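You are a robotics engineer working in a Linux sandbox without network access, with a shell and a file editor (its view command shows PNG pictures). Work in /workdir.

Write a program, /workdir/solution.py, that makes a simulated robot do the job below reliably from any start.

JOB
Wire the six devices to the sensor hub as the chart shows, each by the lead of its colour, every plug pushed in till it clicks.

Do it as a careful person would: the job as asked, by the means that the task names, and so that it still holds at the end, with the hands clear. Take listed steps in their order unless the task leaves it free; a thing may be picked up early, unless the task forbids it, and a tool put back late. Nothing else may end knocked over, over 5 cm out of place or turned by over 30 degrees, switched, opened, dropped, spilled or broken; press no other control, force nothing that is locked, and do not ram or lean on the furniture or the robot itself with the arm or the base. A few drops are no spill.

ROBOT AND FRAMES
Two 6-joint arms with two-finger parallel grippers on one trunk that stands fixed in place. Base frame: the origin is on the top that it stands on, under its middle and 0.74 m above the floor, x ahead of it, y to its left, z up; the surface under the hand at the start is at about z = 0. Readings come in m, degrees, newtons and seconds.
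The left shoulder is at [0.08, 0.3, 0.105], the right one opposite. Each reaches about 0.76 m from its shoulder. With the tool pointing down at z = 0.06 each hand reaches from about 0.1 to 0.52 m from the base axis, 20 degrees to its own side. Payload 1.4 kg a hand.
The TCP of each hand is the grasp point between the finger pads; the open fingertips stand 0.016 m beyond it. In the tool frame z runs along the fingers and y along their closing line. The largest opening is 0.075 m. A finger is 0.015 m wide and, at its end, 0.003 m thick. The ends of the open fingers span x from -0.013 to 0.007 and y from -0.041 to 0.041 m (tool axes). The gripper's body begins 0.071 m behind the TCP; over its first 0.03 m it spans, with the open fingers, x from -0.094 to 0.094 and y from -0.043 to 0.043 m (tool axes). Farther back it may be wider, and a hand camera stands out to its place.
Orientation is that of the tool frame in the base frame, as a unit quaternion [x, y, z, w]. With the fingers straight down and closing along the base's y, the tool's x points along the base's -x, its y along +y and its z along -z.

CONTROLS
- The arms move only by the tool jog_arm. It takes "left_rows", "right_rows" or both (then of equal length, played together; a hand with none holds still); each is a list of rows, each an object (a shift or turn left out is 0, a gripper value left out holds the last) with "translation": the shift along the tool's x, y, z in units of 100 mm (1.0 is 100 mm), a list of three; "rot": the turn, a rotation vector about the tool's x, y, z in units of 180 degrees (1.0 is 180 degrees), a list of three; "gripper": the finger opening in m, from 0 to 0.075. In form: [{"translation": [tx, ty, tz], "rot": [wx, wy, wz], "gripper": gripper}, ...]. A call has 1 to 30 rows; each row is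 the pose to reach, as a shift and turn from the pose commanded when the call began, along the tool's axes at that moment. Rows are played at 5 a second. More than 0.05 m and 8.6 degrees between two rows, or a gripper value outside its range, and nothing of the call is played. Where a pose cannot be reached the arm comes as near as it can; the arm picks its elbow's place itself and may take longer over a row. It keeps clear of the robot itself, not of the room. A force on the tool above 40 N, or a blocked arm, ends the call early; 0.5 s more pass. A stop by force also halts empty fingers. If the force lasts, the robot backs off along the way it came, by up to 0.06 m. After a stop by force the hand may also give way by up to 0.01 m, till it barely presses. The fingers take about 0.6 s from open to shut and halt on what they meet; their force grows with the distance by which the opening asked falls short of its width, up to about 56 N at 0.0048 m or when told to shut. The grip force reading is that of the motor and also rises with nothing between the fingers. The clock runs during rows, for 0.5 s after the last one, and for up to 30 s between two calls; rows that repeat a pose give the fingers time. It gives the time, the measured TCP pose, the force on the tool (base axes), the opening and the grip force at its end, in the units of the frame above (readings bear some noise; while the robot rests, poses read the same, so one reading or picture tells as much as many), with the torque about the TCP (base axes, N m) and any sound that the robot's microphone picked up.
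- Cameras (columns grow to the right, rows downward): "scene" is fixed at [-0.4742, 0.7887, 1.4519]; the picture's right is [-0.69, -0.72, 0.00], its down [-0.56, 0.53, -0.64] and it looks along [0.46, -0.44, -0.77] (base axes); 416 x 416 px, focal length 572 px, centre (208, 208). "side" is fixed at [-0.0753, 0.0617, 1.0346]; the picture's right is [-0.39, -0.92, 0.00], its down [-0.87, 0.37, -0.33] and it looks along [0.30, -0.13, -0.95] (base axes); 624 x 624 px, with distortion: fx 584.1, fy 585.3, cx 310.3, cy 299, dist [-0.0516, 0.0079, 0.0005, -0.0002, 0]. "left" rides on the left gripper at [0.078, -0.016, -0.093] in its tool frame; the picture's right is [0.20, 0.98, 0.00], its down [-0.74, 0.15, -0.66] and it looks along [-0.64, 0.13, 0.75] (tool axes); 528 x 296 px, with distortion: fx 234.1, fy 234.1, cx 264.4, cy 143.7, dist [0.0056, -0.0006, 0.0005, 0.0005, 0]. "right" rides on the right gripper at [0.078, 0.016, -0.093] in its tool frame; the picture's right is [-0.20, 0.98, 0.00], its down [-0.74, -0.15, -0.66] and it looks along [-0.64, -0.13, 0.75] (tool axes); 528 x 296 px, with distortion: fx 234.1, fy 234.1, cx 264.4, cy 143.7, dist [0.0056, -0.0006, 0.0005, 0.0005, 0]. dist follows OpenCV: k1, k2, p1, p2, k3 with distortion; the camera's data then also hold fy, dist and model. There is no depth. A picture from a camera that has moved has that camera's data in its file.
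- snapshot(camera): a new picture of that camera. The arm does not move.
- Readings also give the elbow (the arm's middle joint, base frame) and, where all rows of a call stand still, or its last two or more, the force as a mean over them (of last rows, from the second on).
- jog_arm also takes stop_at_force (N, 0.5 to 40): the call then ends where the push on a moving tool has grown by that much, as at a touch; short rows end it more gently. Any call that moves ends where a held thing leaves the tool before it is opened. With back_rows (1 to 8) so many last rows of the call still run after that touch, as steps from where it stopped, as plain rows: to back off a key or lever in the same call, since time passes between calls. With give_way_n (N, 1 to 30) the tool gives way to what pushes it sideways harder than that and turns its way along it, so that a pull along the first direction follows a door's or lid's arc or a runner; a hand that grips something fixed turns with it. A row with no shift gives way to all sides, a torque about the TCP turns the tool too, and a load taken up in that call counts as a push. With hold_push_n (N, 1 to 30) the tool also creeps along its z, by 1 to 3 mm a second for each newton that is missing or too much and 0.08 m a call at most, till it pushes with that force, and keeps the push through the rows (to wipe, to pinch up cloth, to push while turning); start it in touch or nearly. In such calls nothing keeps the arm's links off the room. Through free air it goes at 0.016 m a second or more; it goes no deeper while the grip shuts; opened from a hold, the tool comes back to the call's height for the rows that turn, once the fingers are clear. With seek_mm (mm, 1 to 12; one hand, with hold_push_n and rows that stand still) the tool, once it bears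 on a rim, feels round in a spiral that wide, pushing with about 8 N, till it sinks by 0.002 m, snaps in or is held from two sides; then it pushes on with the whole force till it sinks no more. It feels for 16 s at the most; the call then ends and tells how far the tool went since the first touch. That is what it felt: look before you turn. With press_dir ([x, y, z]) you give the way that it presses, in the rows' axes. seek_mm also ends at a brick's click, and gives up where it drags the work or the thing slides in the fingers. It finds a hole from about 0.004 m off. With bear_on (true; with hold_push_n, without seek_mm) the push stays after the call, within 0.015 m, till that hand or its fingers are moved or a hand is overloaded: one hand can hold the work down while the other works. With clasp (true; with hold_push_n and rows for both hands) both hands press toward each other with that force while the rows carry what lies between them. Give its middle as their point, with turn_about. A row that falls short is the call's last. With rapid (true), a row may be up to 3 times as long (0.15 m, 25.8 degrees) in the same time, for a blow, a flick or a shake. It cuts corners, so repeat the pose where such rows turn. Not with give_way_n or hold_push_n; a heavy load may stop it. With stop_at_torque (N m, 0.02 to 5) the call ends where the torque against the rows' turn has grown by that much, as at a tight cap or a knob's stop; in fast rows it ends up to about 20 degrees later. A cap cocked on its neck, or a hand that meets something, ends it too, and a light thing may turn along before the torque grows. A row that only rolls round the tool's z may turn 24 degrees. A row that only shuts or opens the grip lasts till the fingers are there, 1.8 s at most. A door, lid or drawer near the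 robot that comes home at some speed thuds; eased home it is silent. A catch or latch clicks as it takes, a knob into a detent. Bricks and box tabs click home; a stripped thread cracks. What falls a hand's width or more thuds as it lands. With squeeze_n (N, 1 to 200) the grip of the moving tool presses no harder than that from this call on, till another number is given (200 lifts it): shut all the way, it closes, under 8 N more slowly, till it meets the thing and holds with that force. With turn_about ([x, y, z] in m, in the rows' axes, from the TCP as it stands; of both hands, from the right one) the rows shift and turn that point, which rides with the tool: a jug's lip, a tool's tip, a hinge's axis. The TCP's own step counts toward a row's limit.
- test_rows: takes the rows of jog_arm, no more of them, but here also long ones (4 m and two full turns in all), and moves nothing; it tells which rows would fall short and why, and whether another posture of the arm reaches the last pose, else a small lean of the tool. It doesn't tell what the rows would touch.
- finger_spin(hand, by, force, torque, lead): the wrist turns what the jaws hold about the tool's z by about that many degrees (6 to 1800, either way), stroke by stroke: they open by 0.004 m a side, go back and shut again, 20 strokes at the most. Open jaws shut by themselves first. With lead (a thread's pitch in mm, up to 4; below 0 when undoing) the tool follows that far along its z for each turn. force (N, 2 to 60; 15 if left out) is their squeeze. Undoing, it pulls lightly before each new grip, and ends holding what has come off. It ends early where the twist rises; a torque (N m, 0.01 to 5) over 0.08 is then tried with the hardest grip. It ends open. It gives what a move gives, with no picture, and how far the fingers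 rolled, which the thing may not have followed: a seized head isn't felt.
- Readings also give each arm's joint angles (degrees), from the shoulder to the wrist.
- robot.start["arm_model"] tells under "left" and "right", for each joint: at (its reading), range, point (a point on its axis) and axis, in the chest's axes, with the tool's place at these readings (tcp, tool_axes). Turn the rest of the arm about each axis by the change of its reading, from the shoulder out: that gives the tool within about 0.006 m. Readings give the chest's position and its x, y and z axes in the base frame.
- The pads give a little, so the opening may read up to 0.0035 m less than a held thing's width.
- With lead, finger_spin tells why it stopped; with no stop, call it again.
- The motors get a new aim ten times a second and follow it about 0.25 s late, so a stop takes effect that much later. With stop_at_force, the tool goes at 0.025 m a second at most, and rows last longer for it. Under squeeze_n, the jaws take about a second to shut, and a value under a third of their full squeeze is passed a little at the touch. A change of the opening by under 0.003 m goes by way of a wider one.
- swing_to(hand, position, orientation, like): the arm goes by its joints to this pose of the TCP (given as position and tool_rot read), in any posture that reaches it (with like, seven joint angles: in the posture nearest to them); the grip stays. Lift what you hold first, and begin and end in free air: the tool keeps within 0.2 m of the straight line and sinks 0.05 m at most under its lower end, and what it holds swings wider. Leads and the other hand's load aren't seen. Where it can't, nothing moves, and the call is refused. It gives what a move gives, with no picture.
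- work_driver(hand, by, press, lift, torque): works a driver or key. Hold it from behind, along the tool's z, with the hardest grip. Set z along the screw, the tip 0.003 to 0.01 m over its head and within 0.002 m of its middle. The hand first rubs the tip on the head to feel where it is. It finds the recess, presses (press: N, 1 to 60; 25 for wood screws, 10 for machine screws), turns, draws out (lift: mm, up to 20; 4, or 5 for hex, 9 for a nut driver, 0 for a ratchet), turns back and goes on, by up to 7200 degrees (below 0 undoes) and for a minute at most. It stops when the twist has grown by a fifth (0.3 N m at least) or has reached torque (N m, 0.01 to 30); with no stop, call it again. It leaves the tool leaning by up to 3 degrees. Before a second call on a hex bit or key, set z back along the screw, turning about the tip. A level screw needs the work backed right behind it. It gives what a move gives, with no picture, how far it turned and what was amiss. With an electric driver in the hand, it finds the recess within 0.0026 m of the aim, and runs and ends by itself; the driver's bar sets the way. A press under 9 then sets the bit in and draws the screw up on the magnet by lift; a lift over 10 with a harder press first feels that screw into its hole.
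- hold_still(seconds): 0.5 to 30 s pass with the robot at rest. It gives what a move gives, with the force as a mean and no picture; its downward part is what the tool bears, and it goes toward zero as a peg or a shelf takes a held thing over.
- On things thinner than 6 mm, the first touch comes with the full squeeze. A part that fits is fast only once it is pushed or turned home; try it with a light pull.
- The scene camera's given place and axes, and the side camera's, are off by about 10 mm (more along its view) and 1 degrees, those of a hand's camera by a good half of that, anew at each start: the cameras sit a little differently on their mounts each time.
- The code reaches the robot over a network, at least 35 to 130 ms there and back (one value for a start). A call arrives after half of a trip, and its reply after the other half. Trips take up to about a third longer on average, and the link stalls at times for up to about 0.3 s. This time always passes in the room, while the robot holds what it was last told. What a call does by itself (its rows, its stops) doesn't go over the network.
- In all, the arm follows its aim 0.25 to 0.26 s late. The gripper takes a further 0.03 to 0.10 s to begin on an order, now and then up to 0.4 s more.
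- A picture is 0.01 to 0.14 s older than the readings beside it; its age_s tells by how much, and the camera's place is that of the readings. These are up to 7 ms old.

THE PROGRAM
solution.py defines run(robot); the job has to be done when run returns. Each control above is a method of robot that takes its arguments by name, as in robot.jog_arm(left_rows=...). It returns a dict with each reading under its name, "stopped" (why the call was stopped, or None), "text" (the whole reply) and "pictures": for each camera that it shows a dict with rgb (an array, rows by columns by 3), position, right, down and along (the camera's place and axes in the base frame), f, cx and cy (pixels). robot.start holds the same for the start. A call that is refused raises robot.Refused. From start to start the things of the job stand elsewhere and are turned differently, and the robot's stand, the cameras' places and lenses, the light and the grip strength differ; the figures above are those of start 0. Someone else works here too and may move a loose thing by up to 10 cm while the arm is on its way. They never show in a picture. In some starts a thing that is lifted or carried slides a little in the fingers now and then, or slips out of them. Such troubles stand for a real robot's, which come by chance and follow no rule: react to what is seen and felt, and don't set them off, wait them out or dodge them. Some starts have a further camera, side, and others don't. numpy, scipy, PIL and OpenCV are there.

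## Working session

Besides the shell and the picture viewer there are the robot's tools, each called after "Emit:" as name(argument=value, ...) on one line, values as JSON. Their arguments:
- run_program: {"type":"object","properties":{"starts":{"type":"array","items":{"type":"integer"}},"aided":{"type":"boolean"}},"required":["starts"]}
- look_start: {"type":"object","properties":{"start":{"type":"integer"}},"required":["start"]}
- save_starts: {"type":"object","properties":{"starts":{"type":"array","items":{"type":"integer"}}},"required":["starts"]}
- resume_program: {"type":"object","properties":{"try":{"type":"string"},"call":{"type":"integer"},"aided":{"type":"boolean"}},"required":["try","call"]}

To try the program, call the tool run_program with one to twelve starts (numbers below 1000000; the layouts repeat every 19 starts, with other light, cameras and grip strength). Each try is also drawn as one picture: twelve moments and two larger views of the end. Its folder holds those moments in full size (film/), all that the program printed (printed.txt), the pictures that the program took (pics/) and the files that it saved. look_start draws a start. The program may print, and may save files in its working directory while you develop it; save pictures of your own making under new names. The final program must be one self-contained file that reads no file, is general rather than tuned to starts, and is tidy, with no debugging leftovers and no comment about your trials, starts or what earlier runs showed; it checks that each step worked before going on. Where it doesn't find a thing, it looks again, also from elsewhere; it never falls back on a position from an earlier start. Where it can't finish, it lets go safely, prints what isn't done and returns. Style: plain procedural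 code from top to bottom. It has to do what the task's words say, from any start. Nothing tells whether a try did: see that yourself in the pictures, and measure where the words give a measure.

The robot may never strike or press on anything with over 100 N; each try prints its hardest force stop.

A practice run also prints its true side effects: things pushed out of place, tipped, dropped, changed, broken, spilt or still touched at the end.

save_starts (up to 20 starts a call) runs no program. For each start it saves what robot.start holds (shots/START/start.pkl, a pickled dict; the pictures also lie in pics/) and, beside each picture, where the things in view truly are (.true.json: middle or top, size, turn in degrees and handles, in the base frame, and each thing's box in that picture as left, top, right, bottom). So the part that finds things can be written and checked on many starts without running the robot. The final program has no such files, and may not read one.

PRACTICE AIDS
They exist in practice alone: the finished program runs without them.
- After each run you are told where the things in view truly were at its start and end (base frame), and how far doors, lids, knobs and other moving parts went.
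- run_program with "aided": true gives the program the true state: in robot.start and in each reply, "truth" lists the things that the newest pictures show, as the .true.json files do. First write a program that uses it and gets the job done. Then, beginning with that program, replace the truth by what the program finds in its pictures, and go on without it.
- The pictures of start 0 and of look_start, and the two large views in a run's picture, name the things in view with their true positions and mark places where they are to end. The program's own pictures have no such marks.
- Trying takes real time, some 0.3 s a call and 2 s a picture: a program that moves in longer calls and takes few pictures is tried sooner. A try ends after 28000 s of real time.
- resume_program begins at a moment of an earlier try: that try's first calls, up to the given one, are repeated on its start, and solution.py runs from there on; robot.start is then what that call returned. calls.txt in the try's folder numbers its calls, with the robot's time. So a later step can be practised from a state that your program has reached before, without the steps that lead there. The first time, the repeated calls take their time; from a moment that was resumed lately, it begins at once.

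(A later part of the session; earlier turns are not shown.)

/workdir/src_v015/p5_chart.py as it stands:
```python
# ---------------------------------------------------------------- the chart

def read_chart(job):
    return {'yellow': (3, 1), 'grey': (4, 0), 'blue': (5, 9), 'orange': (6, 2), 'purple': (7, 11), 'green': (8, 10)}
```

```bash
cd /workdir && cat src/p1_head.py src/p2_arm.py
```

```text
"""Wire six devices to a sensor hub as the chart behind it shows.

The hand cameras find the sockets, read the chart and find the plugs. Each plug
is gripped from behind as it lies, carried to its socket, lined up by sight and
pushed in till it clicks. Lengths are in metres and poses are 4x4 matrices in
the base frame. A plug's frame has x along its pin; a socket's has x into it.
"""
import itertools

import cv2
import numpy as np
from scipy import ndimage
from scipy.optimize import least_squares, linear_sum_assignment
from scipy.spatial.transform import Rotation

MM = 0.001
DEG = np.pi / 180

# The sockets from left to right: three devices, the hub's six ports, three devices.
SOCKET_PLACES = np.array([374, 284, 194, 105, 63, 21, -21, -63, -105, -194, -284, -374]) * MM
HUB_PORTS = range(3, 9)
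DEVICES = (0, 1, 2, 9, 10, 11)
SOCKET_HEIGHT = 35 * MM
HUB_TOP, DEVICE_TOP, TOWER_TOP = 72 * MM, 122 * MM, 165 * MM

# The two lines of a device's label, from its socket.
LABEL_LINES, LABEL_HALF = np.array([(41, 27), (27, 13)]) * MM, 29 * MM

# The chart leans behind the hub, with a row for each port: a line of the lead's colour and the device's name.
CHART_FOOT, CHART_LEAN = (0.09, 0, 0.045), 20 * DEG
CHART_ROWS = np.linspace(0.195, 0.018, 6)
CHART_LINES, CHART_NAMES = (0.15, -0.02), (-0.015, -0.205)

# Viewpoints for either arm: back from the rail, out from its middle, height, yaw, tilt and roll.
SURVEY_VIEWS = [(0.17, 0.05, 0.16, 0, 55, 0), (0.10, 0.0, 0.075, 0, 39, -20), (0.15, 0.14, 0.075, 30, 39, 0),
                (0.10, 0.22, 0.075, 0, 39, 0), (0.12, 0.34, 0.075, -25, 39, 0),
                (0.15, 0.35, 0.14, 0, 5, 0), (0.15, 0.11, 0.14, 0, 5, 0)]
CHART_VIEWS = [(0.13, 0.11, 0.2, 0, 55, 0), (0.10, 0.29, 0.09, 0, 45, 0), (0.12, 0.02, 0.18, 0, 50, 0),
               (0.10, 0.38, 0.09, 0, 45, 0), (0.10, 0.19, 0.09, 0, 45, 0)]

# A plug as cylinders (from, to, radius) along its axis, measured from its middle.
PLUG_SLEEVE = np.array([[-35, -25, 2.1], [-25, -21.3, 3.0], [-21.3, -17.6, 3.6],
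                        [-17.6, -14, 4.15], [-14, 7.5, 7.0]]) * MM
PLUG_METAL = np.array([[7.5, 16, 6.9], [16, 24.5, 2.4]]) * MM
CABLE_ROOM = np.array([[-60, -36, 4.5]]) * MM
OWN_CABLE = np.array([[-45, -25, 4], [-90, -45, 8]]) * MM
PLUG_RADIUS, PLUG_FOOT, PIN_END, PIN_DEPTH = 7 * MM, 15 * MM, 25 * MM, 9 * MM
# How far a plug may be taken from its seated twin with the cable still slack.
TETHER = 0.34

# How far a plug may be from a guess: along, aside, up, yaw and dip.
LYING_SPREAD = np.array([15 * MM, 15 * MM, 1 * MM, 30 * DEG, 2 * DEG])
HOVER_SPREAD = np.array([10 * MM, 10 * MM, 0, 10 * DEG, 8 * DEG])
GRIPPED_SPREAD = np.array([0, 0, 1.5 * MM, 0, 2 * DEG])
CARRIED_SPREAD = np.array([0, 0, 2 * MM, 0, 0])

# Hue (degrees) and saturation of the leads. Grey is told by its bluish cast.
HUES = {'orange': (25, 0.80), 'yellow': (50, 0.76), 'green': (132, 0.60),
        'blue': (223, 0.73), 'purple': (268, 0.59)}
COLOURS = (*HUES, 'grey')

# A finger as cross-sections in tool axes: z, least x, greatest x, thickness.
FINGER = np.array([[16, -4, 7, 3], [-5, -19, 7, 7], [-44, -48, 8, 25], [-58, -65, 9, 29]]) * MM
FINGERTIP = np.array([6, 1.7, 15.3]) * MM
FINGER_ENDS = np.array([[7, 0, 16], [-4, 0, 16]]) * MM
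GRIPPER_BODY = np.array([[x, y, z] for x in (-94, 9) for y in (-43, 43) for z in (-71, -101)]) * MM
CAMERA_BODY = np.array([[100, y, z] for y in (-38, 38) for z in (-72, -114)]) * MM
PAD = np.array([1.2, 0, 10.5]) * MM
GRIP_TILT, GRIP_BACK = 39, 5.5 * MM
WIDE, NARROW = 0.075, 0.025
TIP_CLEARANCE, HOVER, LOW = 1.2 * MM, 50 * MM, 0.085

# Where the fingers may come down along a plug, how wide, and how much clutter that is worth.
# From ahead they slide back to the plug. From behind they drag it out by its tail.
ENTRIES = [(0, NARROW, 0), (-0.017, 0.016, 18), (-0.03, 0.014, 20), (-0.045, 0.016, 28), (-0.065, 0.025, 50),
           (0.026, 0.012, 35), (0.042, 0.003, 42)]
# Grips as (yaw, tilt), the first being the one that can plug in.
GRIPS = [(0, GRIP_TILT), (0, 20), (0, 5), (180, 5), (180, 20), (180, GRIP_TILT)]

# Where the pin is aimed from a socket's middle, try by try, as it tends to slide down when it meets the face.
AIMS = np.array([(0, 1), (0, -2.5), (0, 5.5), (3.5, 1), (-3.5, 1), (0, -7)]) * MM
# The stages of a push: newtons, and how far the pin must have gone in before.
PUSHES = [(9, 0), (16, 0), (19, 5.5 * MM), (22, 7 * MM)]

# How many setbacks a lead is allowed before it is given up.
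PATIENCE = 20

# The joints, from the shoulder out: play through friction, and stiffness in N m / rad.
JOINT_PLAY = np.array([0.06, 0.13, 0.15, 0.45, 0.45, 0.48]) * DEG
JOINT_STIFFNESS = np.array([300, 300, 300, 11, 11, 11])
ARM_ERRORS = 22


# ---------------------------------------------------------------- geometry

def turned(vector):
    return cv2.Rodrigues(np.asarray(vector, float))[0]


def pose(position=(0, 0, 0), axes=np.eye(3)):
    result = np.eye(4)
    result[:3, :3], result[:3, 3] = axes, position
    return result


def nudged(start, twist):
    return pose(start[:3, 3] + twist[:3], turned(twist[3:]) @ start[:3, :3])


def twist_between(start, end):
    turn = Rotation.from_matrix(end[:3, :3] @ start[:3, :3].T).as_rotvec()
    return np.r_[end[:3, 3] - start[:3, 3], turn]


def placed(frame, points):
    return np.asarray(points) @ frame[:3, :3].T + frame[:3, 3]


def attitude(yaw=0, tilt=0, roll=0):
    """Tool axes for fingers that point down, then lean ahead by tilt (all in degrees)."""
    lean = Rotation.from_euler('ZXY', [yaw, roll, -tilt], degrees=True).as_matrix()
    return lean @ np.diag([-1.0, 1.0, -1.0])


def yaw_of(frame):
    return np.arctan2(frame[1, 0], frame[0, 0])


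def level(position, yaw):
    return pose(position, turned([0, 0, yaw]))


# ---------------------------------------------------------------- the arms

def make_arm(start, name):
    model = start['arm_model'][name]
    joints = [i for i, axis in enumerate(model['axis']) if any(axis)]
    chest = pose(start['chest position'], np.array(start['chest axes']).T)
    axes = np.array(model['axis'])[joints] @ chest[:3, :3].T
    tool_axes = Rotation.from_matrix(np.array(model['tool_axes']).T).as_matrix()
    arm = {'name': name, 'side': 1 if name == 'left' else -1,
           'axes': axes / np.linalg.norm(axes, axis=1, keepdims=True),
           'points': placed(chest, np.array(model['point'])[joints]),
           'zero': np.array(model['at'])[joints] * DEG,
           'range': np.array(model['range'])[joints].T * DEG,
           'tool': chest @ pose(model['tcp'], tool_axes), 'joints': joints,
           'errors': np.zeros(ARM_ERRORS), 'sag': np.zeros(6), 'way': np.zeros(6),
           'opening': WIDE}
    take_readings(arm, start)
    arm['aim'] = arm['command'] = arm['now']
    picture = start['pictures'][name]
    arm['mount'] = np.linalg.inv(read_pose(arm, start)) @ picture_pose(picture)
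    arm['unmount'] = np.linalg.inv(arm['mount'])
    arm['lens'] = make_lens(picture)
    return arm


def read_pose(arm, reply):
    axes = Rotation.from_quat(reply[arm['name'] + '_tool_rot']).as_matrix()
    return pose(reply[arm['name'] + '_position'], axes)


def take_readings(arm, reply):
    """Note the finger gap, the force and the joint angles, refined by the finer reading of the pose."""
    angles = np.array(reply[arm['name'] + '_joint angles'])[arm['joints']] * DEG
    tool, jacobian = chain(arm, angles)
    finer = np.linalg.lstsq(jacobian, twist_between(tool, read_pose(arm, reply)), rcond=0.01)[0]
    arm['now'], arm['gap'] = angles + finer, reply[arm['name'] + '_finger_gap']
    arm['force'] = np.array(reply[arm['name'] + '_ft_force'])


def chain(arm, angles):
    """The tool's pose as the motors read it, and its Jacobian."""
    frame, axes, points = np.eye(4), np.zeros((6, 3)), np.zeros((6, 3))
    for i, angle in enumerate(angles - arm['zero']):
        axis, point = arm['axes'][i], arm['points'][i]
        axes[i], points[i] = frame[:3, :3] @ axis, placed(frame, point)
        turn = turned(axis * angle)
        frame = frame @ pose(point - turn @ point, turn)
    tool = frame @ arm['tool']
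    return tool, np.vstack([np.cross(axes, tool[:3, 3] - points).T, axes.T])


def error_twists(tool, jacobian):
    """How each unknown error of an arm, at its likely size, displaces the tool."""
    load = -jacobian[2, 1:5] / (0.3, 0.3, 0.1, 0.1)
    twists = np.zeros((6, ARM_ERRORS))
    twists[:, :6] = jacobian * 2 * DEG
    twists[:, 6:10] = jacobian[:, 1:5] * load * DEG
    twists[:3, 10:16] = np.hstack([np.eye(3) * 10 * MM, tool[:3, :3] * 6 * MM])
    twists[3:, 16:22] = np.hstack([np.eye(3) * 0.7 * DEG, tool[:3, :3] * 1.5 * DEG])
    return twists


def true_chain(arm, angles):
    """Where the tool really is at these joint readings, and its Jacobian."""
    tool, jacobian = chain(arm, angles)
    return nudged(tool, error_twists(tool, jacobian) @ arm['errors']), jacobian


def hand_pose(arm):
    return true_chain(arm, arm['now'])[0]


def solve(arm, goal, angles):
    """Joint angles near the given ones that bring the tool to goal, or None."""
    low, high = arm['range'][0] + 2 * DEG, arm['range'][1] - 2 * DEG
    for _ in range(30):
        tool, jacobian = true_chain(arm, angles)
        miss = twist_between(tool, goal)
        if np.abs(miss[:3]).max() < 0.05 * MM and np.abs(miss[3:]).max() < 0.02 * DEG:
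            return angles
        step = np.linalg.solve(jacobian.T @ jacobian + 1e-5 * np.eye(6), jacobian.T @ miss)
        angles = np.clip(angles + step * min(1, 0.4 / np.abs(step).max()), low, high)
    return None


def strain(arm, goal):
    """Near 0 for a pose in the middle of all joint ranges, 1 at a limit, inf out of reach."""
    ahead, aside, up = (goal @ arm['mount'])[:3, 3] - arm['points'][1]
    if goal[0, 3] < 0.2 or (np.hypot(ahead, aside) < 0.088 and up < 0.06) or (ahead < 0.055 and up < -0.035):
        return np.inf
    angles = solve(arm, goal, arm['zero'])
    if angles is None:
        return np.inf
    low, high = arm['range']
    return np.max(((2 * angles - low - high) / (high - low)) ** 2)


def trace(arm, goals, pace):
    """Joint angles for each row of a path by straight lines through goals, or None."""
    angles, path = arm['aim'], []
    start = true_chain(arm, angles)[0]
    for goal in goals:
        twist = twist_between(start, goal)
        count = 1 + int(max(np.linalg.norm(twist[:3]) / pace, np.linalg.norm(twist[3:]) / (6 * DEG)))
        for row in range(1, count + 1):
            angles = solve(arm, nudged(start, twist * row / count), angles)
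            if angles is None:
                return None
            path.append(angles)
        start = goal
    return path


def start_afresh(arm):
    """Follow the robot, which has dropped its command and holds the arm where it is."""
    arm['aim'] = arm['command'] = arm['now']


def play(job, arm, commands):
    """Send joint commands to the arm as jog rows. False if the robot ended the call early."""
    for first in range(0, len(commands), 30):
        start, rows = chain(arm, arm['command'])[0], []
        for command in commands[first:first + 30]:
            twist = twist_between(start, chain(arm, command)[0]).reshape(2, 3) @ start[:3, :3]
            rows.append({'translation': list(twist[0] * 10), 'rot': list(twist[1] / np.pi),
                         'gripper': arm['opening']})
        reply = job['robot'].jog_arm(**{arm['name'] + '_rows': rows})
        take_readings(arm, reply)
        arm['command'] = command
        job['heard'] += ' ' + str(reply.get('heard', ''))
        job['pops'] += 'pop' in str(reply.get('heard', ''))
        arm['cramped'] = 'out of reach' in reply['text']
        if reply['stopped'] or arm['cramped']:
            dbg('stopped', why=reply['stopped'], text=reply['text'][-600:])
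            start_afresh(arm)
            return False
    return True


def get_clear(job, arm):
    """Back away from the robot's body or a joint's end, toward the middle of the arm's reach."""
    now = hand_pose(arm)
    twist = twist_between(now, pose([0.35, arm['side'] * 0.28, max(now[2, 3], 0.05)], attitude(tilt=25)))
    twist /= max(1, np.linalg.norm(twist[:3]) / 0.035, np.linalg.norm(twist[3:]) / (10 * DEG))
    path = trace(arm, [nudged(now, twist)], 0.015)
    if path is not None and play(job, arm, [angles + arm['sag'] for angles in path]):
        arm['aim'] = path[-1]


def move(job, arm, goals, pace=0.03, rest=3, touching=False):
    """Take the tool through goals, leading each joint by its play. False if it didn't get there."""
    path = trace(arm, goals, pace)
    if path is None:
        dbg('no path', goal=goals[-1])
        return False
    commands, before = [], arm['now']
    for angles in path:
        arm['way'] = np.where(np.abs(angles - before) > 0.03 * DEG, np.sign(angles - before), arm['way'])
        commands.append(angles + arm['sag'] + arm['way'] * JOINT_PLAY)
        before = angles
    if not play(job, arm, commands + commands[-1:] * rest):
        if arm['cramped']:
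            get_clear(job, arm)
        return False
    arm['aim'] = path[-1]
    dbg('move', arm=arm['name'], goal=goals[-1], off=twist_between(goals[-1], hand_pose(arm)), rest=rest, touching=touching)
    off = np.linalg.norm(twist_between(goals[-1], hand_pose(arm))[:3])
    if off > 0.03 and np.linalg.norm(arm['force']) < 6:
        dbg('note', s='RESYNC')
        start_afresh(arm)
    elif rest >= 2 and not touching:
        limit = 0.5 * DEG + 3 * JOINT_PLAY
        arm['sag'] = np.clip(arm['sag'] + arm['aim'] - arm['now'], -limit, limit)
    return off < (0.03 if touching else 0.015)


def settle(job, arm, goal, within=1.0 * MM, pace=0.015, tries=4):
    """Move to goal and correct till the pads are that close to their place across the plug."""
    for _ in range(tries):
        if not move(job, arm, [goal], pace, rest=2):
            return False
        miss = (placed(hand_pose(arm), PAD) - placed(goal, PAD)) @ goal[:3, :3]
        if max(abs(miss[1]), np.hypot(miss[0], miss[2]) / 1.5) < within:
            break
    return True


def set_fingers(job, arm, opening):
    arm['opening'] = opening
    return play(job, arm, [arm['command']] * 2)


def lean_on(job, arm, goal, point, force):
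    """Bend the soft joints about goal so that the tool's point pushes with force, and keeps its attitude."""
    angles = solve(arm, goal, arm['aim'])
    arm['aim'] = arm['aim'] if angles is None else angles
    tool, jacobian = true_chain(arm, arm['aim'])
    torques = jacobian.T @ np.r_[force, np.cross(tool[:3, :3] @ point, force)]
    change = arm['aim'] + arm['sag'] + torques / JOINT_STIFFNESS - arm['command']
    count = 1 + int(np.linalg.norm(change) / (2.5 * DEG))
    return play(job, arm, [arm['command'] + change * min(row / count, 1) for row in range(1, count + 2)])


def keeps_pushing(job, arm):
    """Whether a hard push still holds. The robot may drop one unannounced between two calls."""
    before = np.linalg.norm(arm['force'])
    if play(job, arm, [arm['command']]) and (before < 15 or np.linalg.norm(arm['force']) > before / 2):
        return True
    dbg('note', s='GAVE')
    start_afresh(arm)
    return False


def finger_corners(gap, side):
    """The corners of a finger's cross-sections in tool axes."""
    return np.array([[[x, side * (gap / 2 + y), z] for x in (back, front) for y in (0, thickness)]
                     for z, back, front, thickness in FINGER])


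def travel(job, arm, goal, pace=0.03, rest=3):
    """Go to goal by way of the free air above the leads and before the rail."""
    def aloft(frame):
        x, y, z = frame[:3, 3]
        return pose([min(x, job['rail'][0] - 0.06), y, max(z, LOW)], frame[:3, :3])

    start = true_chain(arm, arm['aim'])[0]
    twist = twist_between(start, goal)
    if np.linalg.norm(twist[:3]) < 0.05 and np.linalg.norm(twist[3:]) < 12 * DEG:
        return move(job, arm, [goal], pace, rest)
    goals = [aloft(start), aloft(goal), goal]
    if trace(arm, goals, pace) is None:
        goals.insert(1, pose([0.32, arm['side'] * 0.22, 0.15], attitude(tilt=25)))
    return move(job, arm, goals, pace, rest)


def park(job, arm):
    return travel(job, arm, pose([0.27, arm['side'] * 0.38, 0.2], attitude(tilt=15)), pace=0.04, rest=0)
```

```bash
cd /workdir && cat src/p3_see.py src/p4_plugs.py
```

```text
# ---------------------------------------------------------------- pictures

def picture_pose(picture):
    axes = np.array([picture['right'], picture['down'], picture['along']]).T
    return pose(picture['position'], Rotation.from_matrix(axes).as_matrix())


def make_lens(picture):
    height, width = picture['rgb'].shape[:2]
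    matrix = np.array([[picture['f'], 0, picture['cx']],
                       [0, picture.get('fy', picture['f']), picture['cy']], [0, 0, 1]], float)
    distortion = np.array(picture.get('dist', np.zeros(5)), float)
    pixels = np.mgrid[:height, :width][::-1].reshape(2, -1).T.astype(float)
    flat = cv2.undistortPoints(pixels[:, None], matrix, distortion)[:, 0]
    rays = np.c_[flat, np.ones(len(flat))]
    rays /= np.linalg.norm(rays, axis=1, keepdims=True)
    return {'matrix': matrix, 'distortion': distortion, 'rays': rays.reshape(height, width, 3)}


def to_pixels(lens, local):
    """Pixels of points given in the camera's axes."""
    depth = np.maximum(local[..., 2], MM)
    x, y = local[..., 0] / depth, local[..., 1] / depth
    k1, k2, p1, p2, k3 = lens['distortion']
    r2 = np.minimum(x * x + y * y, 4)
    gain = 1 + r2 * (k1 + r2 * (k2 + r2 * k3))
    bent = np.stack([x * gain + 2 * p1 * x * y + p2 * (r2 + 2 * x * x),
                     y * gain + p1 * (r2 + 2 * y * y) + 2 * p2 * x * y], -1)
    return bent * np.diag(lens['matrix'])[:2] + lens['matrix'][:2, 2]


def project(lens, eye, points):
    return to_pixels(lens, (points - eye[:3, 3]) @ eye[:3, :3])


def sample(image, pixels):
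    pixels = np.clip(pixels, -1000, 2000).astype(np.float32)
    return cv2.remap(image, pixels, None, cv2.INTER_CUBIC)


def eye_of(view):
    """Where the camera stood for a view, by the present knowledge of its arm."""
    return nudged(view['tool'], view['twists'] @ view['arm']['errors']) @ view['arm']['mount']


def hand_mask(arm, gap):
    """The pixels that the hand's own fingers and body cover."""
    mask = np.zeros(arm['lens']['rays'].shape[:2], np.uint8)
    solids = [GRIPPER_BODY, GRIPPER_BODY + [0, 0, 11 * MM]]
    for side in (1, -1):
        corners = finger_corners(gap, side)
        solids += [corners[i:i + 2].reshape(-1, 3) for i in range(len(corners) - 1)]
    for solid in solids:
        pixels = np.clip(project(arm['lens'], arm['mount'], solid), -2000, 2000)
        cv2.fillConvexPoly(mask, cv2.convexHull(np.rint(pixels).astype(np.int32)), 1)
    return ndimage.binary_dilation(mask)


def look(job, arm):
    picture = job['robot'].snapshot(camera=arm['name'])['pictures'][arm['name']]
    tool = picture_pose(picture) @ arm['unmount']
    view = {'arm': arm, 'rgb': picture['rgb'], 'tool': tool, 'gap': arm['gap'], 'hand': hand_mask(arm, arm['gap']),
            'twists': error_twists(tool, chain(arm, arm['now'])[1])}
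    dbg('look', view=view, now=arm['now'], errors=arm['errors'], mount=arm['mount'], rail=job['rail'])
    return view


def find_fingertips(arm, views):
    """Correct the camera's place on the hand by the tips of the open fingers.

    The fingers are what stays dark in all views.
    """
    lights = [view['rgb'].mean(2, dtype=np.float32) for view in views]
    bright = np.max([np.minimum(light / np.percentile(light, 80), 1) for light in lights], 0)
    tips = (FINGERTIP + [0, views[0]['gap'] / 2, 0]) * [[1, 1, 1], [1, -1, 1]]
    steps, found = np.arange(-18, 18, 0.25), []
    for tip in tips:
        end, root = project(arm['lens'], arm['mount'], np.array([tip, tip - [0, 0, 10 * MM]]))
        ahead = (end - root) / np.linalg.norm(end - root)
        grid = end + steps[:, None, None] * ahead * 1.5 + steps[None, :, None] * [ahead[1], -ahead[0]]
        patch = sample(bright.astype(np.float32), grid)
        labels = ndimage.label(patch < np.mean(np.percentile(patch, [3, 90])))[0]
        finger = grid[labels == np.bincount(labels[0], minlength=2)[1:].argmax() + 1]
        if len(finger) == 0:
            return False
        found.append(finger[finger @ ahead > (finger @ ahead).max() - 3].mean(0))
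    fit = least_squares(lambda shift: (project(arm['lens'], pose(shift) @ arm['mount'], tips) - found).ravel(),
                        np.zeros(3), x_scale=MM)
    dbg('tips', arm=arm['name'], shift=fit.x, miss=fit.fun)
    if np.abs(fit.fun).max() > 2.5 or np.linalg.norm(fit.x) > 0.025:
        return False
    arm['mount'] = pose(fit.x) @ arm['mount']
    return True


# ---------------------------------------------------------------- sockets

def socket_points(rail):
    """The sockets of a rail given by x, y, z, yaw, stretch and each socket's own shift."""
    along = SOCKET_PLACES * (1 + rail[4]) + rail[5:]
    return rail[:3] + np.outer(along, [-np.sin(rail[3]), np.cos(rail[3]), 0])


def socket_frame(job, socket):
    return level(socket_points(job['rail'])[socket], job['rail'][3])


def ring_likeness(image, step):
    """Normalised correlation with a socket's white ring and dark hole."""
    size = round(10.5 * MM / step)
    radius = np.hypot(*np.mgrid[-size:size + 1, -size:size + 1]) * step / MM
    ring = np.clip((radius - 3.2) / 1.2 + 0.5, 0, 1) * np.clip((8.4 - radius) / 1.2 + 0.5, 0, 1)
    disc = (radius < 9.6).astype(np.float32)
    ring = (ring - ring[disc > 0].mean()) * disc
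    total = cv2.filter2D(image, -1, disc)
    spread = np.maximum(cv2.filter2D(image * image, -1, disc) - total * total / disc.sum(), 0)
    return cv2.filter2D(image, -1, ring / np.linalg.norm(ring)) / np.sqrt(spread + 25 * disc.sum())


def find_rings(view, face):
    """Empty sockets in a view, as points on the upright plane x = face and as pixels."""
    arm, eye, step = view['arm'], eye_of(view), 0.75 * MM
    y, z = np.meshgrid(eye[1, 3] - np.arange(-0.4, 0.4, step), np.arange(0.11, -0.04, -step))
    plane = np.dstack([np.full_like(y, face), y, z])
    pixels = project(arm['lens'], eye, plane)
    image = sample(view['rgb'].mean(2, dtype=np.float32), pixels)
    free = sample(1 - view['hand'].astype(np.float32), pixels) > 0.5
    free = ndimage.minimum_filter(free, 21, mode='constant')
    free &= face - eye[0, 3] > 0.5 * np.linalg.norm(plane - eye[:3, 3], axis=2)
    score = np.max([ring_likeness(image, step * scale) for scale in (0.85, 0.93, 1, 1.08, 1.17)], 0)
    points = []
    for i, j in zip(*np.nonzero(free & (score > 0.77) & (score == ndimage.maximum_filter(score, 21)))):
        down, right = ((a - c) / (2 * (a - 2 * b + c) - 1e-9)
                       for a, b, c in (score[i - 1:i + 2, j], score[i, j - 1:j + 2]))
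        points.append(plane[i, j] - np.array([0, right, down]) * step)
    points = np.reshape(points, (-1, 3))
    return points, project(arm['lens'], eye, points)


def recognise_rail(view):
    """Find the rail by the spacing of its rings alone: (pixels, sockets, middle), or None."""
    origin, best, best_score = eye_of(view)[:3, 3], None, 5.5
    for face in origin[0] + np.array([0.17, 0.21, 0.26, 0.32]):
        points, pixels = find_rings(view, face)
        rays = points - origin
        for yaw in np.arange(-8, 8.1, 1) * DEG if len(points) > 5 else ():
            normal, along = turned([0, 0, yaw]).T[:2]
            for distance in (face - origin[0]) * np.arange(0.8, 1.25, 0.01):
                hits = rays * (distance / (rays @ normal))[:, None]
                offsets = (hits @ along)[:, None] - SOCKET_PLACES
                misses = np.abs(offsets[None] - offsets.reshape(-1, 1, 1))
                scores = np.exp(-(misses.min(1) / (4 * MM)) ** 2).sum(1)
                k = scores.argmax()
                if scores[k] > best_score:
                    sockets = np.nonzero(misses[k].min(0) < 5 * MM)[0]
                    middle = origin + normal * distance + along * offsets.ravel()[k]
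                    best, best_score = (pixels[misses[k].argmin(0)[sockets]], sockets, middle), scores[k]
    return best


def calibrate(job):
    """Fit the rail's place and both arms' errors to all sockets sighted so far."""
    arms, sightings, rail = list(job['arms'].values()), job['sightings'], job['rail']
    spread = np.r_[1, 1, 0.3 * MM, 3 * DEG, 0.005, np.full(len(SOCKET_PLACES), 1 * MM)]
    usual = np.r_[rail[:2], SOCKET_HEIGHT, np.zeros(len(rail) - 3)]
    groups = []
    for k, arm in enumerate(arms):
        own = [sighting for sighting in sightings if sighting['arm'] is arm]
        if own:
            groups.append((k, arm, {key: np.array([s[key] for s in own])
                                    for key in ('tool', 'twists', 'socket', 'pixel')}))

    def residuals(values):
        points = socket_points(usual + values[:len(rail)] * spread)
        errors, parts = values[len(rail):].reshape(2, -1), [values]
        for k, arm, seen in groups:
            twists = seen['twists'] @ errors[k]
            axes = Rotation.from_rotvec(twists[:, 3:]).as_matrix() @ seen['tool'][:, :3, :3]
            towards = points[seen['socket']] - seen['tool'][:, :3, 3] - twists[:, :3]
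            pixels = project(arm['lens'], arm['mount'], np.einsum('ni,nij->nj', towards, axes))
            misses = (pixels - seen['pixel']) / 0.5
            parts.append((misses / (1 + (misses ** 2).sum(1, keepdims=True) / 4) ** 0.25).ravel())
            parts.append(twists[:, :3].ravel() / (2.5 * MM * len(twists) ** 0.5))
        return np.concatenate(parts)

    first = np.r_[(rail - usual) / spread, arms[0]['errors'], arms[1]['errors']]
    values = least_squares(residuals, first, method='lm', x_scale='jac', xtol=1e-4, ftol=1e-4).x
    job['rail'] = usual + values[:len(rail)] * spread
    arms[0]['errors'], arms[1]['errors'] = values[len(rail):].reshape(2, -1)


def empty_sockets(job, view):
    """The pixel of each socket whose ring and hole a view shows."""
    points, pixels = find_rings(view, job['rail'][0])
    distances = np.linalg.norm(points[:, None] - socket_points(job['rail']), axis=2)
    return {socket: pixels[ring] for ring, socket in zip(*np.nonzero(distances < 0.014))}


def sight_sockets(job, view, afresh=False):
    """Add the empty sockets in a view to the calibration.

    Gives, for each, how far it is seen from its calibrated place.
    """
    if afresh:
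        match = recognise_rail(view)
        if match is None:
            return {}
        pixels, sockets, middle = match
        if not job['sightings']:
            job['rail'][:2] = middle[:2]
        seen = dict(zip(sockets, pixels))
    else:
        seen = {socket: pixel for socket, pixel in empty_sockets(job, view).items() if socket not in job['filled']}
    for socket, pixel in seen.items():
        job['sightings'].append({'arm': view['arm'], 'tool': view['tool'], 'twists': view['twists'],
                                 'socket': socket, 'pixel': pixel})
    if seen:
        calibrate(job)
    eye, offsets = eye_of(view), {}
    for socket, pixel in seen.items():
        point = socket_points(job['rail'])[socket]
        ray = eye[:3, :3] @ sample(view['arm']['lens']['rays'], pixel.reshape(1, 1, 2))[0, 0]
        offsets[socket] = eye[:3, 3] + ray * (point[0] - eye[0, 3]) / ray[0] - point
    dbg('sockets', offsets=offsets, rail=job['rail'])
    return offsets


# ---------------------------------------------------------------- plugs

def colour_maps(rgb, plain):
    """How much each pixel looks like each lead. plain marks what is mostly white ground."""
    image = cv2.GaussianBlur(rgb.astype(np.float32), (0, 0), 0.5) + 2
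    light = image.mean(2)
    plain = plain & (np.ptp(image, axis=2) < 0.3 * image.max(2))
    white = np.percentile(light[plain], 70)
    lit = plain & (light > 0.6 * white)
    if (lit & (image.max(2) < 252)).sum() > 500:
        lit &= image.max(2) < 252
    image /= np.median((image / light[..., None])[lit], axis=0)
    hue, saturation, value = cv2.split(cv2.cvtColor(image / white, cv2.COLOR_RGB2HSV))
    maps = {}
    for colour, (own_hue, own_saturation) in HUES.items():
        off = np.abs((hue - own_hue + 180) % 360 - 180)
        maps[colour] = (np.clip((14 - off) / 4, 0, 1) * np.clip((value - 0.1) / 0.06, 0, 1)
                        * np.clip((saturation / own_saturation - 0.1) / 0.8, 0, 1))
    vivid = ndimage.binary_dilation((saturation > 0.27) & (value > 0.12), iterations=2)
    soft = cv2.GaussianBlur(image, (0, 0), 0.7) + 6
    blueness = np.log(2 * soft[..., 2] / (soft[..., 0] + soft[..., 1]))
    ground = (plain & ~vivid & (value > 0.45) & (np.abs(blueness) < 0.05)).astype(np.float32)
    blueness -= cv2.GaussianBlur(blueness * ground, (0, 0), 18) / (cv2.GaussianBlur(ground, (0, 0), 18) + 0.01)
    blueness *= ~vivid * np.clip((value - 0.2) / 0.08, 0, 1)
    fullest = np.clip(ndimage.maximum_filter(cv2.GaussianBlur(blueness, (0, 0), 2), 13), 0.05, 0.12)
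    maps['grey'] = np.clip((blueness / fullest - 0.2) / 0.6, 0, 1)
    return maps, vivid


def study(job, view):
    """Add to a view its rays, where they meet the table, and its colour maps."""
    eye = view['eye'] = eye_of(view)
    view['rays'] = view['arm']['lens']['rays'] @ eye[:3, :3].T
    view['range'] = (PLUG_RADIUS - eye[2, 3]) / np.minimum(view['rays'][..., 2], -0.001)
    view['ground'] = eye[:3, 3] + view['rays'] * view['range'][..., None]
    view['table'] = ((view['ground'][..., 0] < job['rail'][0] - 8 * MM) & (np.abs(view['ground'][..., 1]) < 0.68)
                     & (view['range'] < 0.42) & ~view['hand'])
    view['maps'], view['vivid'] = colour_maps(view['rgb'], view['table'] if view['table'].mean() > 0.05
                                              else ~view['hand'])
    return view


def outline_distance(rays, origin, plug, parts):
    """How far each ray passes outside the outline of a plug's parts (below 0: inside)."""
    axis, offset = plug[:3, 0], origin - plug[:3, 3]
    across = offset - (offset @ axis) * axis
    lean, dot = rays @ axis, rays @ across
    sin2 = np.maximum(1 - lean * lean, 1e-6)
    sin, cos = np.sqrt(sin2), np.maximum(np.abs(lean), 1e-3)
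    square = np.maximum(across @ across - dot * dot / sin2, 1e-12)
    low, high, radius = parts.T[..., None]
    beyond = np.abs(offset @ axis - dot / sin2 * lean - (low + high) / 2) - (high - low) / 2
    rise = np.maximum(beyond, 0) * sin / cos
    radial = np.sqrt(square + rise * rise)
    sideways = (radial - radius) * radial / np.sqrt(square + (rise / cos) ** 2)
    return np.maximum(sideways, beyond * sin - radius * cos).min(0)


def plug_patch(view, colour, plug, margin):
    """The pixels within margin of a plug's outline: what they show, and which may hide it."""
    origin = view['eye'][:3, 3]
    towards = plug[:3, 3] - origin
    distance = np.linalg.norm(towards)
    near = view['rays'] @ towards > distance * np.cos(0.045 / distance)
    near[near] = outline_distance(view['rays'][near], origin, plug, np.vstack([PLUG_SLEEVE, PLUG_METAL])) < margin
    seen, others = view['maps'][colour][near], view['vivid'][near]
    if colour != 'grey':
        others = np.max([view['maps'][other][near] for other in COLOURS if other != colour], 0) > 0.4
    cable = outline_distance(view['rays'][near], origin, plug, CABLE_ROOM) < 0
    cable &= outline_distance(view['rays'][near], origin, plug, PLUG_SLEEVE[1:]) > 0
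    ends = project(view['arm']['lens'], view['eye'], placed(plug, [[-0.022, 0, 0], [0.012, 0, 0]]))
    return {'rays': view['rays'][near], 'origin': origin, 'seen': seen, 'hidden': view['hand'][near] | others | cable,
            'pixel': (towards @ view['eye'][:3, 2]) / view['arm']['lens']['matrix'][0, 0],
            'framed': bool((ends > 0).all() and (ends < near.shape[::-1]).all())}


def plug_misses(patch, plug, bloat=0.0):
    """The plug's coloured outline as it would look in a patch, and how the patch differs."""
    outside = outline_distance(patch['rays'], patch['origin'], plug, PLUG_SLEEVE)
    if (plug[:3, 3] - patch['origin']) @ plug[:3, 0] < 0:
        outside = np.maximum(outside, -outline_distance(patch['rays'], patch['origin'], plug, PLUG_METAL))
    drawn = 1 / (1 + np.exp(np.clip((outside / patch['pixel'] - bloat) / 0.55, -30, 30)))
    return drawn, (drawn - patch['seen']) * ~patch['hidden']


def fit_plug(views, colour, guess, spread):
    """Fit a plug's pose to views: (pose, share of its outline that disagrees).

    spread is how far it may be from guess: along, aside, up, yaw, and dip about one of its ends.
    """
    def posed(values):
        along, aside, up, yaw, dip = values[:5] * spread
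        rise = PLUG_FOOT * (np.hypot(dip, DEG) - DEG)
        return guess @ level([along, aside, up + rise], yaw) @ pose(axes=turned([0, dip, 0]))

    def residuals(values):
        misses = np.concatenate([plug_misses(patch, posed(values), 0.4 * values[5])[1] for patch in patches])
        return np.r_[misses / (1 + (misses / 0.5) ** 2) ** 0.25, 1.5 * values]

    values = np.zeros(6)
    for margin in (7 * MM, 4 * MM):
        patches = [plug_patch(view, colour, posed(values), margin) for view in views]
        values = least_squares(residuals, values, method='lm', x_scale='jac', max_nfev=15, xtol=1e-3, ftol=1e-3).x
    patch = plug_patch(views[-1], colour, posed(values), 4 * MM)
    drawn, misses = plug_misses(patch, posed(values), 0.4 * values[5])
    shown = drawn[~patch['hidden']].sum()
    if not patch['framed'] or shown < max(20, 0.45 * drawn.sum()):
        return posed(values), np.inf
    return posed(values), (misses ** 2).sum() / shown


def same_plug(one, other):
    along, aside, _ = np.abs((other[:3, 3] - one[:3, 3]) @ one[:3, :3])
    return along < 0.036 and aside < 0.011


def is_seated(job, view, colour, plug):
    """Whether what looks like a lying plug is something on the rail, seen from above."""
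    origin = view['eye'][:3, 3]
    spot = origin + (plug[:3, 3] - origin) * (origin[2] - SOCKET_HEIGHT) / (origin[2] - plug[2, 3])
    seats = [socket_points(job['rail'])[socket] - [0.022, 0, 0] for socket, own in job['filled'].items() if own == colour]
    return plug[0, 3] > job['rail'][0] - 4 * MM or any(np.linalg.norm((spot - seat) * (0.6, 1, 1)) < 0.012 for seat in seats)


def find_plugs(job, view, colour):
    """The plugs of a colour that lie on the table in a view, best seen first, as (pose, miss)."""
    lens, shade = view['arm']['lens'], view['maps'][colour] * ~view['hand']
    depth = view['range'] * lens['rays'][..., 2]
    radius = ndimage.distance_transform_edt(cv2.GaussianBlur(shade, (0, 0), 1) > 0.5) * depth / lens['matrix'][0, 0]
    peaks = (radius > 3.6 * MM) & (radius < 16 * MM) & (radius == ndimage.maximum_filter(radius, 9)) & view['table']
    spots, found = [], []
    for spot in view['ground'][peaks][np.argsort(-radius[peaks])]:
        if len(spots) < 8 and all(np.linalg.norm(spot - other) > 0.009 for other in spots):
            spots.append(spot)
    for spot in spots:
        patch = plug_patch(view, colour, level(spot, 0), 0.035)
        stride = 1 + len(patch['seen']) // 1500
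        patch.update({key: patch[key][::stride] for key in ('rays', 'seen', 'hidden')}, pixel=2 * patch['pixel'])
        guesses = [[level(spot, yaw) @ pose([ahead, 0, 0]) for ahead in (0, 3 * MM, 7 * MM)]
                   for yaw in np.arange(0, 360, 12) * DEG]
        misses = np.array([[(plug_misses(patch, guess)[1] ** 2).sum() for guess in row] for row in guesses])
        best = misses.min(1)
        dips = [k for k in np.argsort(best) if best[k] <= min(best[k - 1], best[(k + 1) % len(best)])]
        found += [fit_plug([view], colour, guesses[k][misses[k].argmin()], LYING_SPREAD) for k in dips[:2]]
    plugs = []
    for plug, miss in sorted(found, key=lambda fit: fit[1]):
        if miss < 0.33 and not is_seated(job, view, colour, plug) and not any(same_plug(p, plug) for p, _ in plugs):
            plugs.append((plug, miss))
    return plugs
```

```bash
cd /workdir && cat src/p5_chart.py build.py dev_tail.py b2.py && python3 build.py 1000 && python3 -c "import ast;ast.parse(open('solution.py').read())"
```

```text
# ---------------------------------------------------------------- the chart

def flattened(view, frame, left, right, top, bottom, step):
    """The pixels of a rectangle in a frame's y-z plane, and which of them the hand leaves free."""
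    y, z = np.meshgrid(np.arange(left, right, -step), np.arange(top, bottom, -step))
    pixels = project(view['arm']['lens'], eye_of(view), placed(frame, np.dstack([0 * y, y, z])))
    return pixels, sample(1 - view['hand'].astype(np.float32), pixels) > 0.5


def ink_of(image, stroke):
    """How much darker than the ground each pixel of print is, given the widest stroke in pixels."""
    light = cv2.GaussianBlur(image.mean(2, dtype=np.float32), (0, 0), stroke / 12) + 2
    return 1 - light / ndimage.grey_closing(light, stroke)


def label_words(job, socket):
    """The two words above a device's socket, each from the view that shows it whole and largest."""
    def worth(view):
        pixels, free = flattened(view, *line)
        return free.mean() ** 20 * cv2.contourArea(pixels[[0, 0, -1, -1], [0, -1, -1, 0]].astype(np.float32))

    words = []
    for top, bottom in LABEL_LINES:
        line = socket_frame(job, socket), LABEL_HALF, -LABEL_HALF, top, bottom, 0.5 * MM
        view = max(job['views'], key=worth)
        ink = ink_of(sample(view['rgb'], flattened(view, *line)[0]), 15)
        strength = np.sort(ink, axis=0)[-8:].mean(0)
        columns = np.nonzero(strength > 0.45 * np.percentile(strength, 90))[0]
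        words.append(ink[:, columns.min():columns.max() + 1] if len(columns) > 20 else ink)
    return words


def word_likeness(ink, word):
    """How well a word, at any size, matches something in a strip of print."""
    sized = [cv2.resize(word, None, fx=scale, fy=scale, interpolation=cv2.INTER_AREA)
             for scale in np.geomspace(0.45, 0.85, 22)]
    return max(cv2.matchTemplate(ink, one, cv2.TM_CCOEFF_NORMED).max() for one in sized)


def chart_evidence(job):
    """For each row of the chart, how well each device's name and each colour fit it."""
    chart = level(job['rail'][:3], job['rail'][3]) @ pose(CHART_FOOT, turned([0, CHART_LEAN, 0]))
    labels = [label_words(job, socket) for socket in DEVICES]
    names, lines = np.zeros((len(CHART_ROWS), len(DEVICES), 2)), np.zeros((len(CHART_ROWS), len(COLOURS)))
    for view in job['views']:
        maps = colour_maps(view['rgb'], ~view['hand'])[0]
        for row, z in enumerate(CHART_ROWS):
            pixels, free = flattened(view, chart, *CHART_NAMES, z + 0.018, z - 0.018, MM)
            if free.mean() > 0.4:
                ink = np.where(free, ink_of(sample(view['rgb'], pixels), 11), np.indices(free.shape).sum(0) % 2 / 3)
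                names[row] = np.maximum(names[row], [[word_likeness(ink, word) for word in label] for label in labels])
            pixels, free = flattened(view, chart, *CHART_LINES, z + 0.012, z - 0.016, 2 * MM)
            for k, colour in enumerate(HUES):
                lines[row, k] += (sample(maps[colour].astype(np.float32), pixels) * free).max(0).sum()
    return names.mean(2), lines / np.maximum(lines.sum(0), 10)


def pairing(scores):
    """The column that goes with each row, and by how much that beats the next best pairing."""
    rows, columns = linear_sum_assignment(-scores)
    totals = []
    for barred in zip(rows, columns):
        others = scores.copy()
        others[barred] = -1
        totals.append(others[linear_sum_assignment(-others)].sum())
    return columns, scores[rows, columns].sum() - max(totals)


def read_chart(job):
    """The port and the device's socket for each colour, or None. It looks on till the reading is clear."""
    further = [(arm, viewpoint) for viewpoint in CHART_VIEWS for arm in job['arms'].values()]
    while True:
        (devices, sure_names), (colours, sure_lines) = map(pairing, chart_evidence(job))
        dbg('note', s='chart %.2f %.2f' % (sure_names, sure_lines))
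        if sure_lines > 0.4 and sure_names > (0.15 if further else 0.04):
            return {COLOURS[colour]: (port, DEVICES[device])
                    for port, colour, device in zip(HUB_PORTS, colours, devices)}
        if not further:
            return None
        look_from(job, *further.pop(0))


"""build.py final | LIMIT | LIMIT RUN TIME TAG [experiment.py]: join src/p*.py into solution.py"""
import glob,sys,re,pickle,base64,zlib
a=sys.argv[1:]
src=''.join(open(f).read() for f in sorted(glob.glob('/workdir/src/p*.py')))
if a==['final']:
    src=''.join(l for l in src.splitlines(True) if not l.lstrip().startswith('dbg('))
else:
    src+=open('/workdir/dev_tail.py').read()+'\n_LIMIT = %s\n_RESUME = None\n'%(a[0] if a else 1500)
    if a[1:]:
        d=(glob.glob(f'/workdir/runs/{a[1]}') or glob.glob(f'/workdir/runs/{a[1]}*'))[0]
        tag,t,c,blob=[k for k in pickle.load(open(d+'/check.pkl','rb')) if k[1]<=float(a[2]) and k[0]==a[3]][-1]
        src+='_RESUME = (%d, %r, %r)\n'%(c,base64.b64encode(zlib.compress(blob)),t)
        if a[4:]: src+=open(a[4]).read()
        print('resume try',d.split('/')[-1],'call',c,'time',t)
compile(src,'solution.py','exec'); open('/workdir/solution.py','w').write(src); print(len(src.splitlines()),'lines')


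import pickle as _pickle, traceback as _tb, time as _time
_LOG = []
_CHECK = []
_STATE = {'clock': 0, 'truth': None, 'calls': 0}


def dbg(tag, **data):
    import copy
    if tag == 'job':
        _STATE['job'] = data['job']; return
    if tag in ('checkpoint', 'grip'):
        job = _STATE['job']
        rays = {n: a['lens'].pop('rays') for n, a in job['arms'].items()}
        blob = _pickle.dumps(({k: v for k, v in job.items() if k not in ('robot', 'views')}, data))
        for n, a in job['arms'].items(): a['lens']['rays'] = rays[n]
        _CHECK.append((tag, _STATE['clock'], _STATE['calls'], blob))
        if tag == 'checkpoint': return
    if tag == 'look':
        v = data.pop('view')
        data.update(arm=v['arm']['name'], png=cv2.imencode('.png', v['rgb'])[1].tobytes(), tool=v['tool'], twists=v['twists'], gap=v['gap'])
    _LOG.append((tag, _STATE['clock'], _STATE['calls'], copy.deepcopy(data), _STATE['truth']))
    if _STATE['clock'] > _LIMIT and not _STATE.get('over'):
        _STATE['over'] = True
        raise TimeoutError('dev limit')


class _Proxy:
    def __init__(s, robot):
        s.robot = robot; s.start = robot.start; s.Refused = robot.Refused

    def __getattr__(s, name):
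        def call(**k):
            r = getattr(s.robot, name)(**k)
            _STATE['calls'] += 1
            _STATE['clock'] = r.get('clock', _STATE['clock']); _STATE['truth'] = r.get('truth')
            extra = {a: b for a, b in r.items() if a not in s.start and not a.startswith(('left', 'right', 'chest', 'clock', 'text', 'pictures')) and 'joints allow' not in a and 'mean' not in a and a not in ('taken', 'truth')}
            if name != 'snapshot':
                _LOG.append(('reply', _STATE['clock'], _STATE['calls'], dict(extra=extra, stopped=r.get('stopped'), **{a: r.get(a) for a in ('left_ft_force', 'right_ft_force', 'left_finger_gap', 'right_finger_gap', 'left_grasp_force', 'right_grasp_force')}), None))
            return r
        return call


_run = run


def run(robot):
    try:
        if _RESUME:
            import base64, zlib
            job, data = _pickle.loads(zlib.decompress(base64.b64decode(_RESUME[1])))
            _STATE.update(job=job, calls=_RESUME[0], clock=_RESUME[2])
            for a in job['arms'].values():
                m = a['lens']['matrix']
                a['lens'] = make_lens(dict(rgb=np.zeros((296, 528)), f=m[0, 0], fy=m[1, 1], cx=m[0, 2], cy=m[1, 2], dist=a['lens']['distortion']))
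            job['robot'] = _Proxy(robot)
            experiment(job, data)
        else:
            _run(_Proxy(robot))
    except Exception:
        print(_tb.format_exc()[-500:] if 'dev limit' not in _tb.format_exc() else 'dev limit')
    job = _STATE.get('job', {})
    _pickle.dump(_CHECK, open('check.pkl', 'wb'))
    print('filled', len(job.get('filled', {})), 'clock', _STATE['clock'])
    _pickle.dump((_LOG, robot.start, {k: v for k, v in job.items() if k not in ('robot', 'sightings', 'views')}), open('log.pkl', 'wb'))


def experiment(job, data):
    wire_up(job)

"""b2.py RUN: br.py, with clean attempts folded"""
import subprocess,sys,re,glob
runs=[r.split('/')[-1] for a in sys.argv[1:] for r in sorted(glob.glob('runs/%s*'%a))]
out=subprocess.run(['python3','br.py']+runs,capture_output=True,text=True); print(out.stderr[-500:],end='')
line=''; 
for l in out.stdout.splitlines():
    if l.endswith(' OK') and len(re.findall(r' L\d',l))==1 and '[' not in l and '<' not in l and 'GAVE' not in l and 'nopath' not in l:
        line+=' %s%s%s%s'%(l.split()[2][0],re.search(r'>s(\d+)',l).group(1),'' if re.search(r'>0 ',l) else 'e','^' if 'arch' in l else ''); continue
    if re.fullmatch(r'\d+ v\d+ \w+ ',l): line+=' ?'; continue
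    if line: print('  ok:'+line); line=''
    print(l)
if line: print('  ok:'+line)
1486 lines
```

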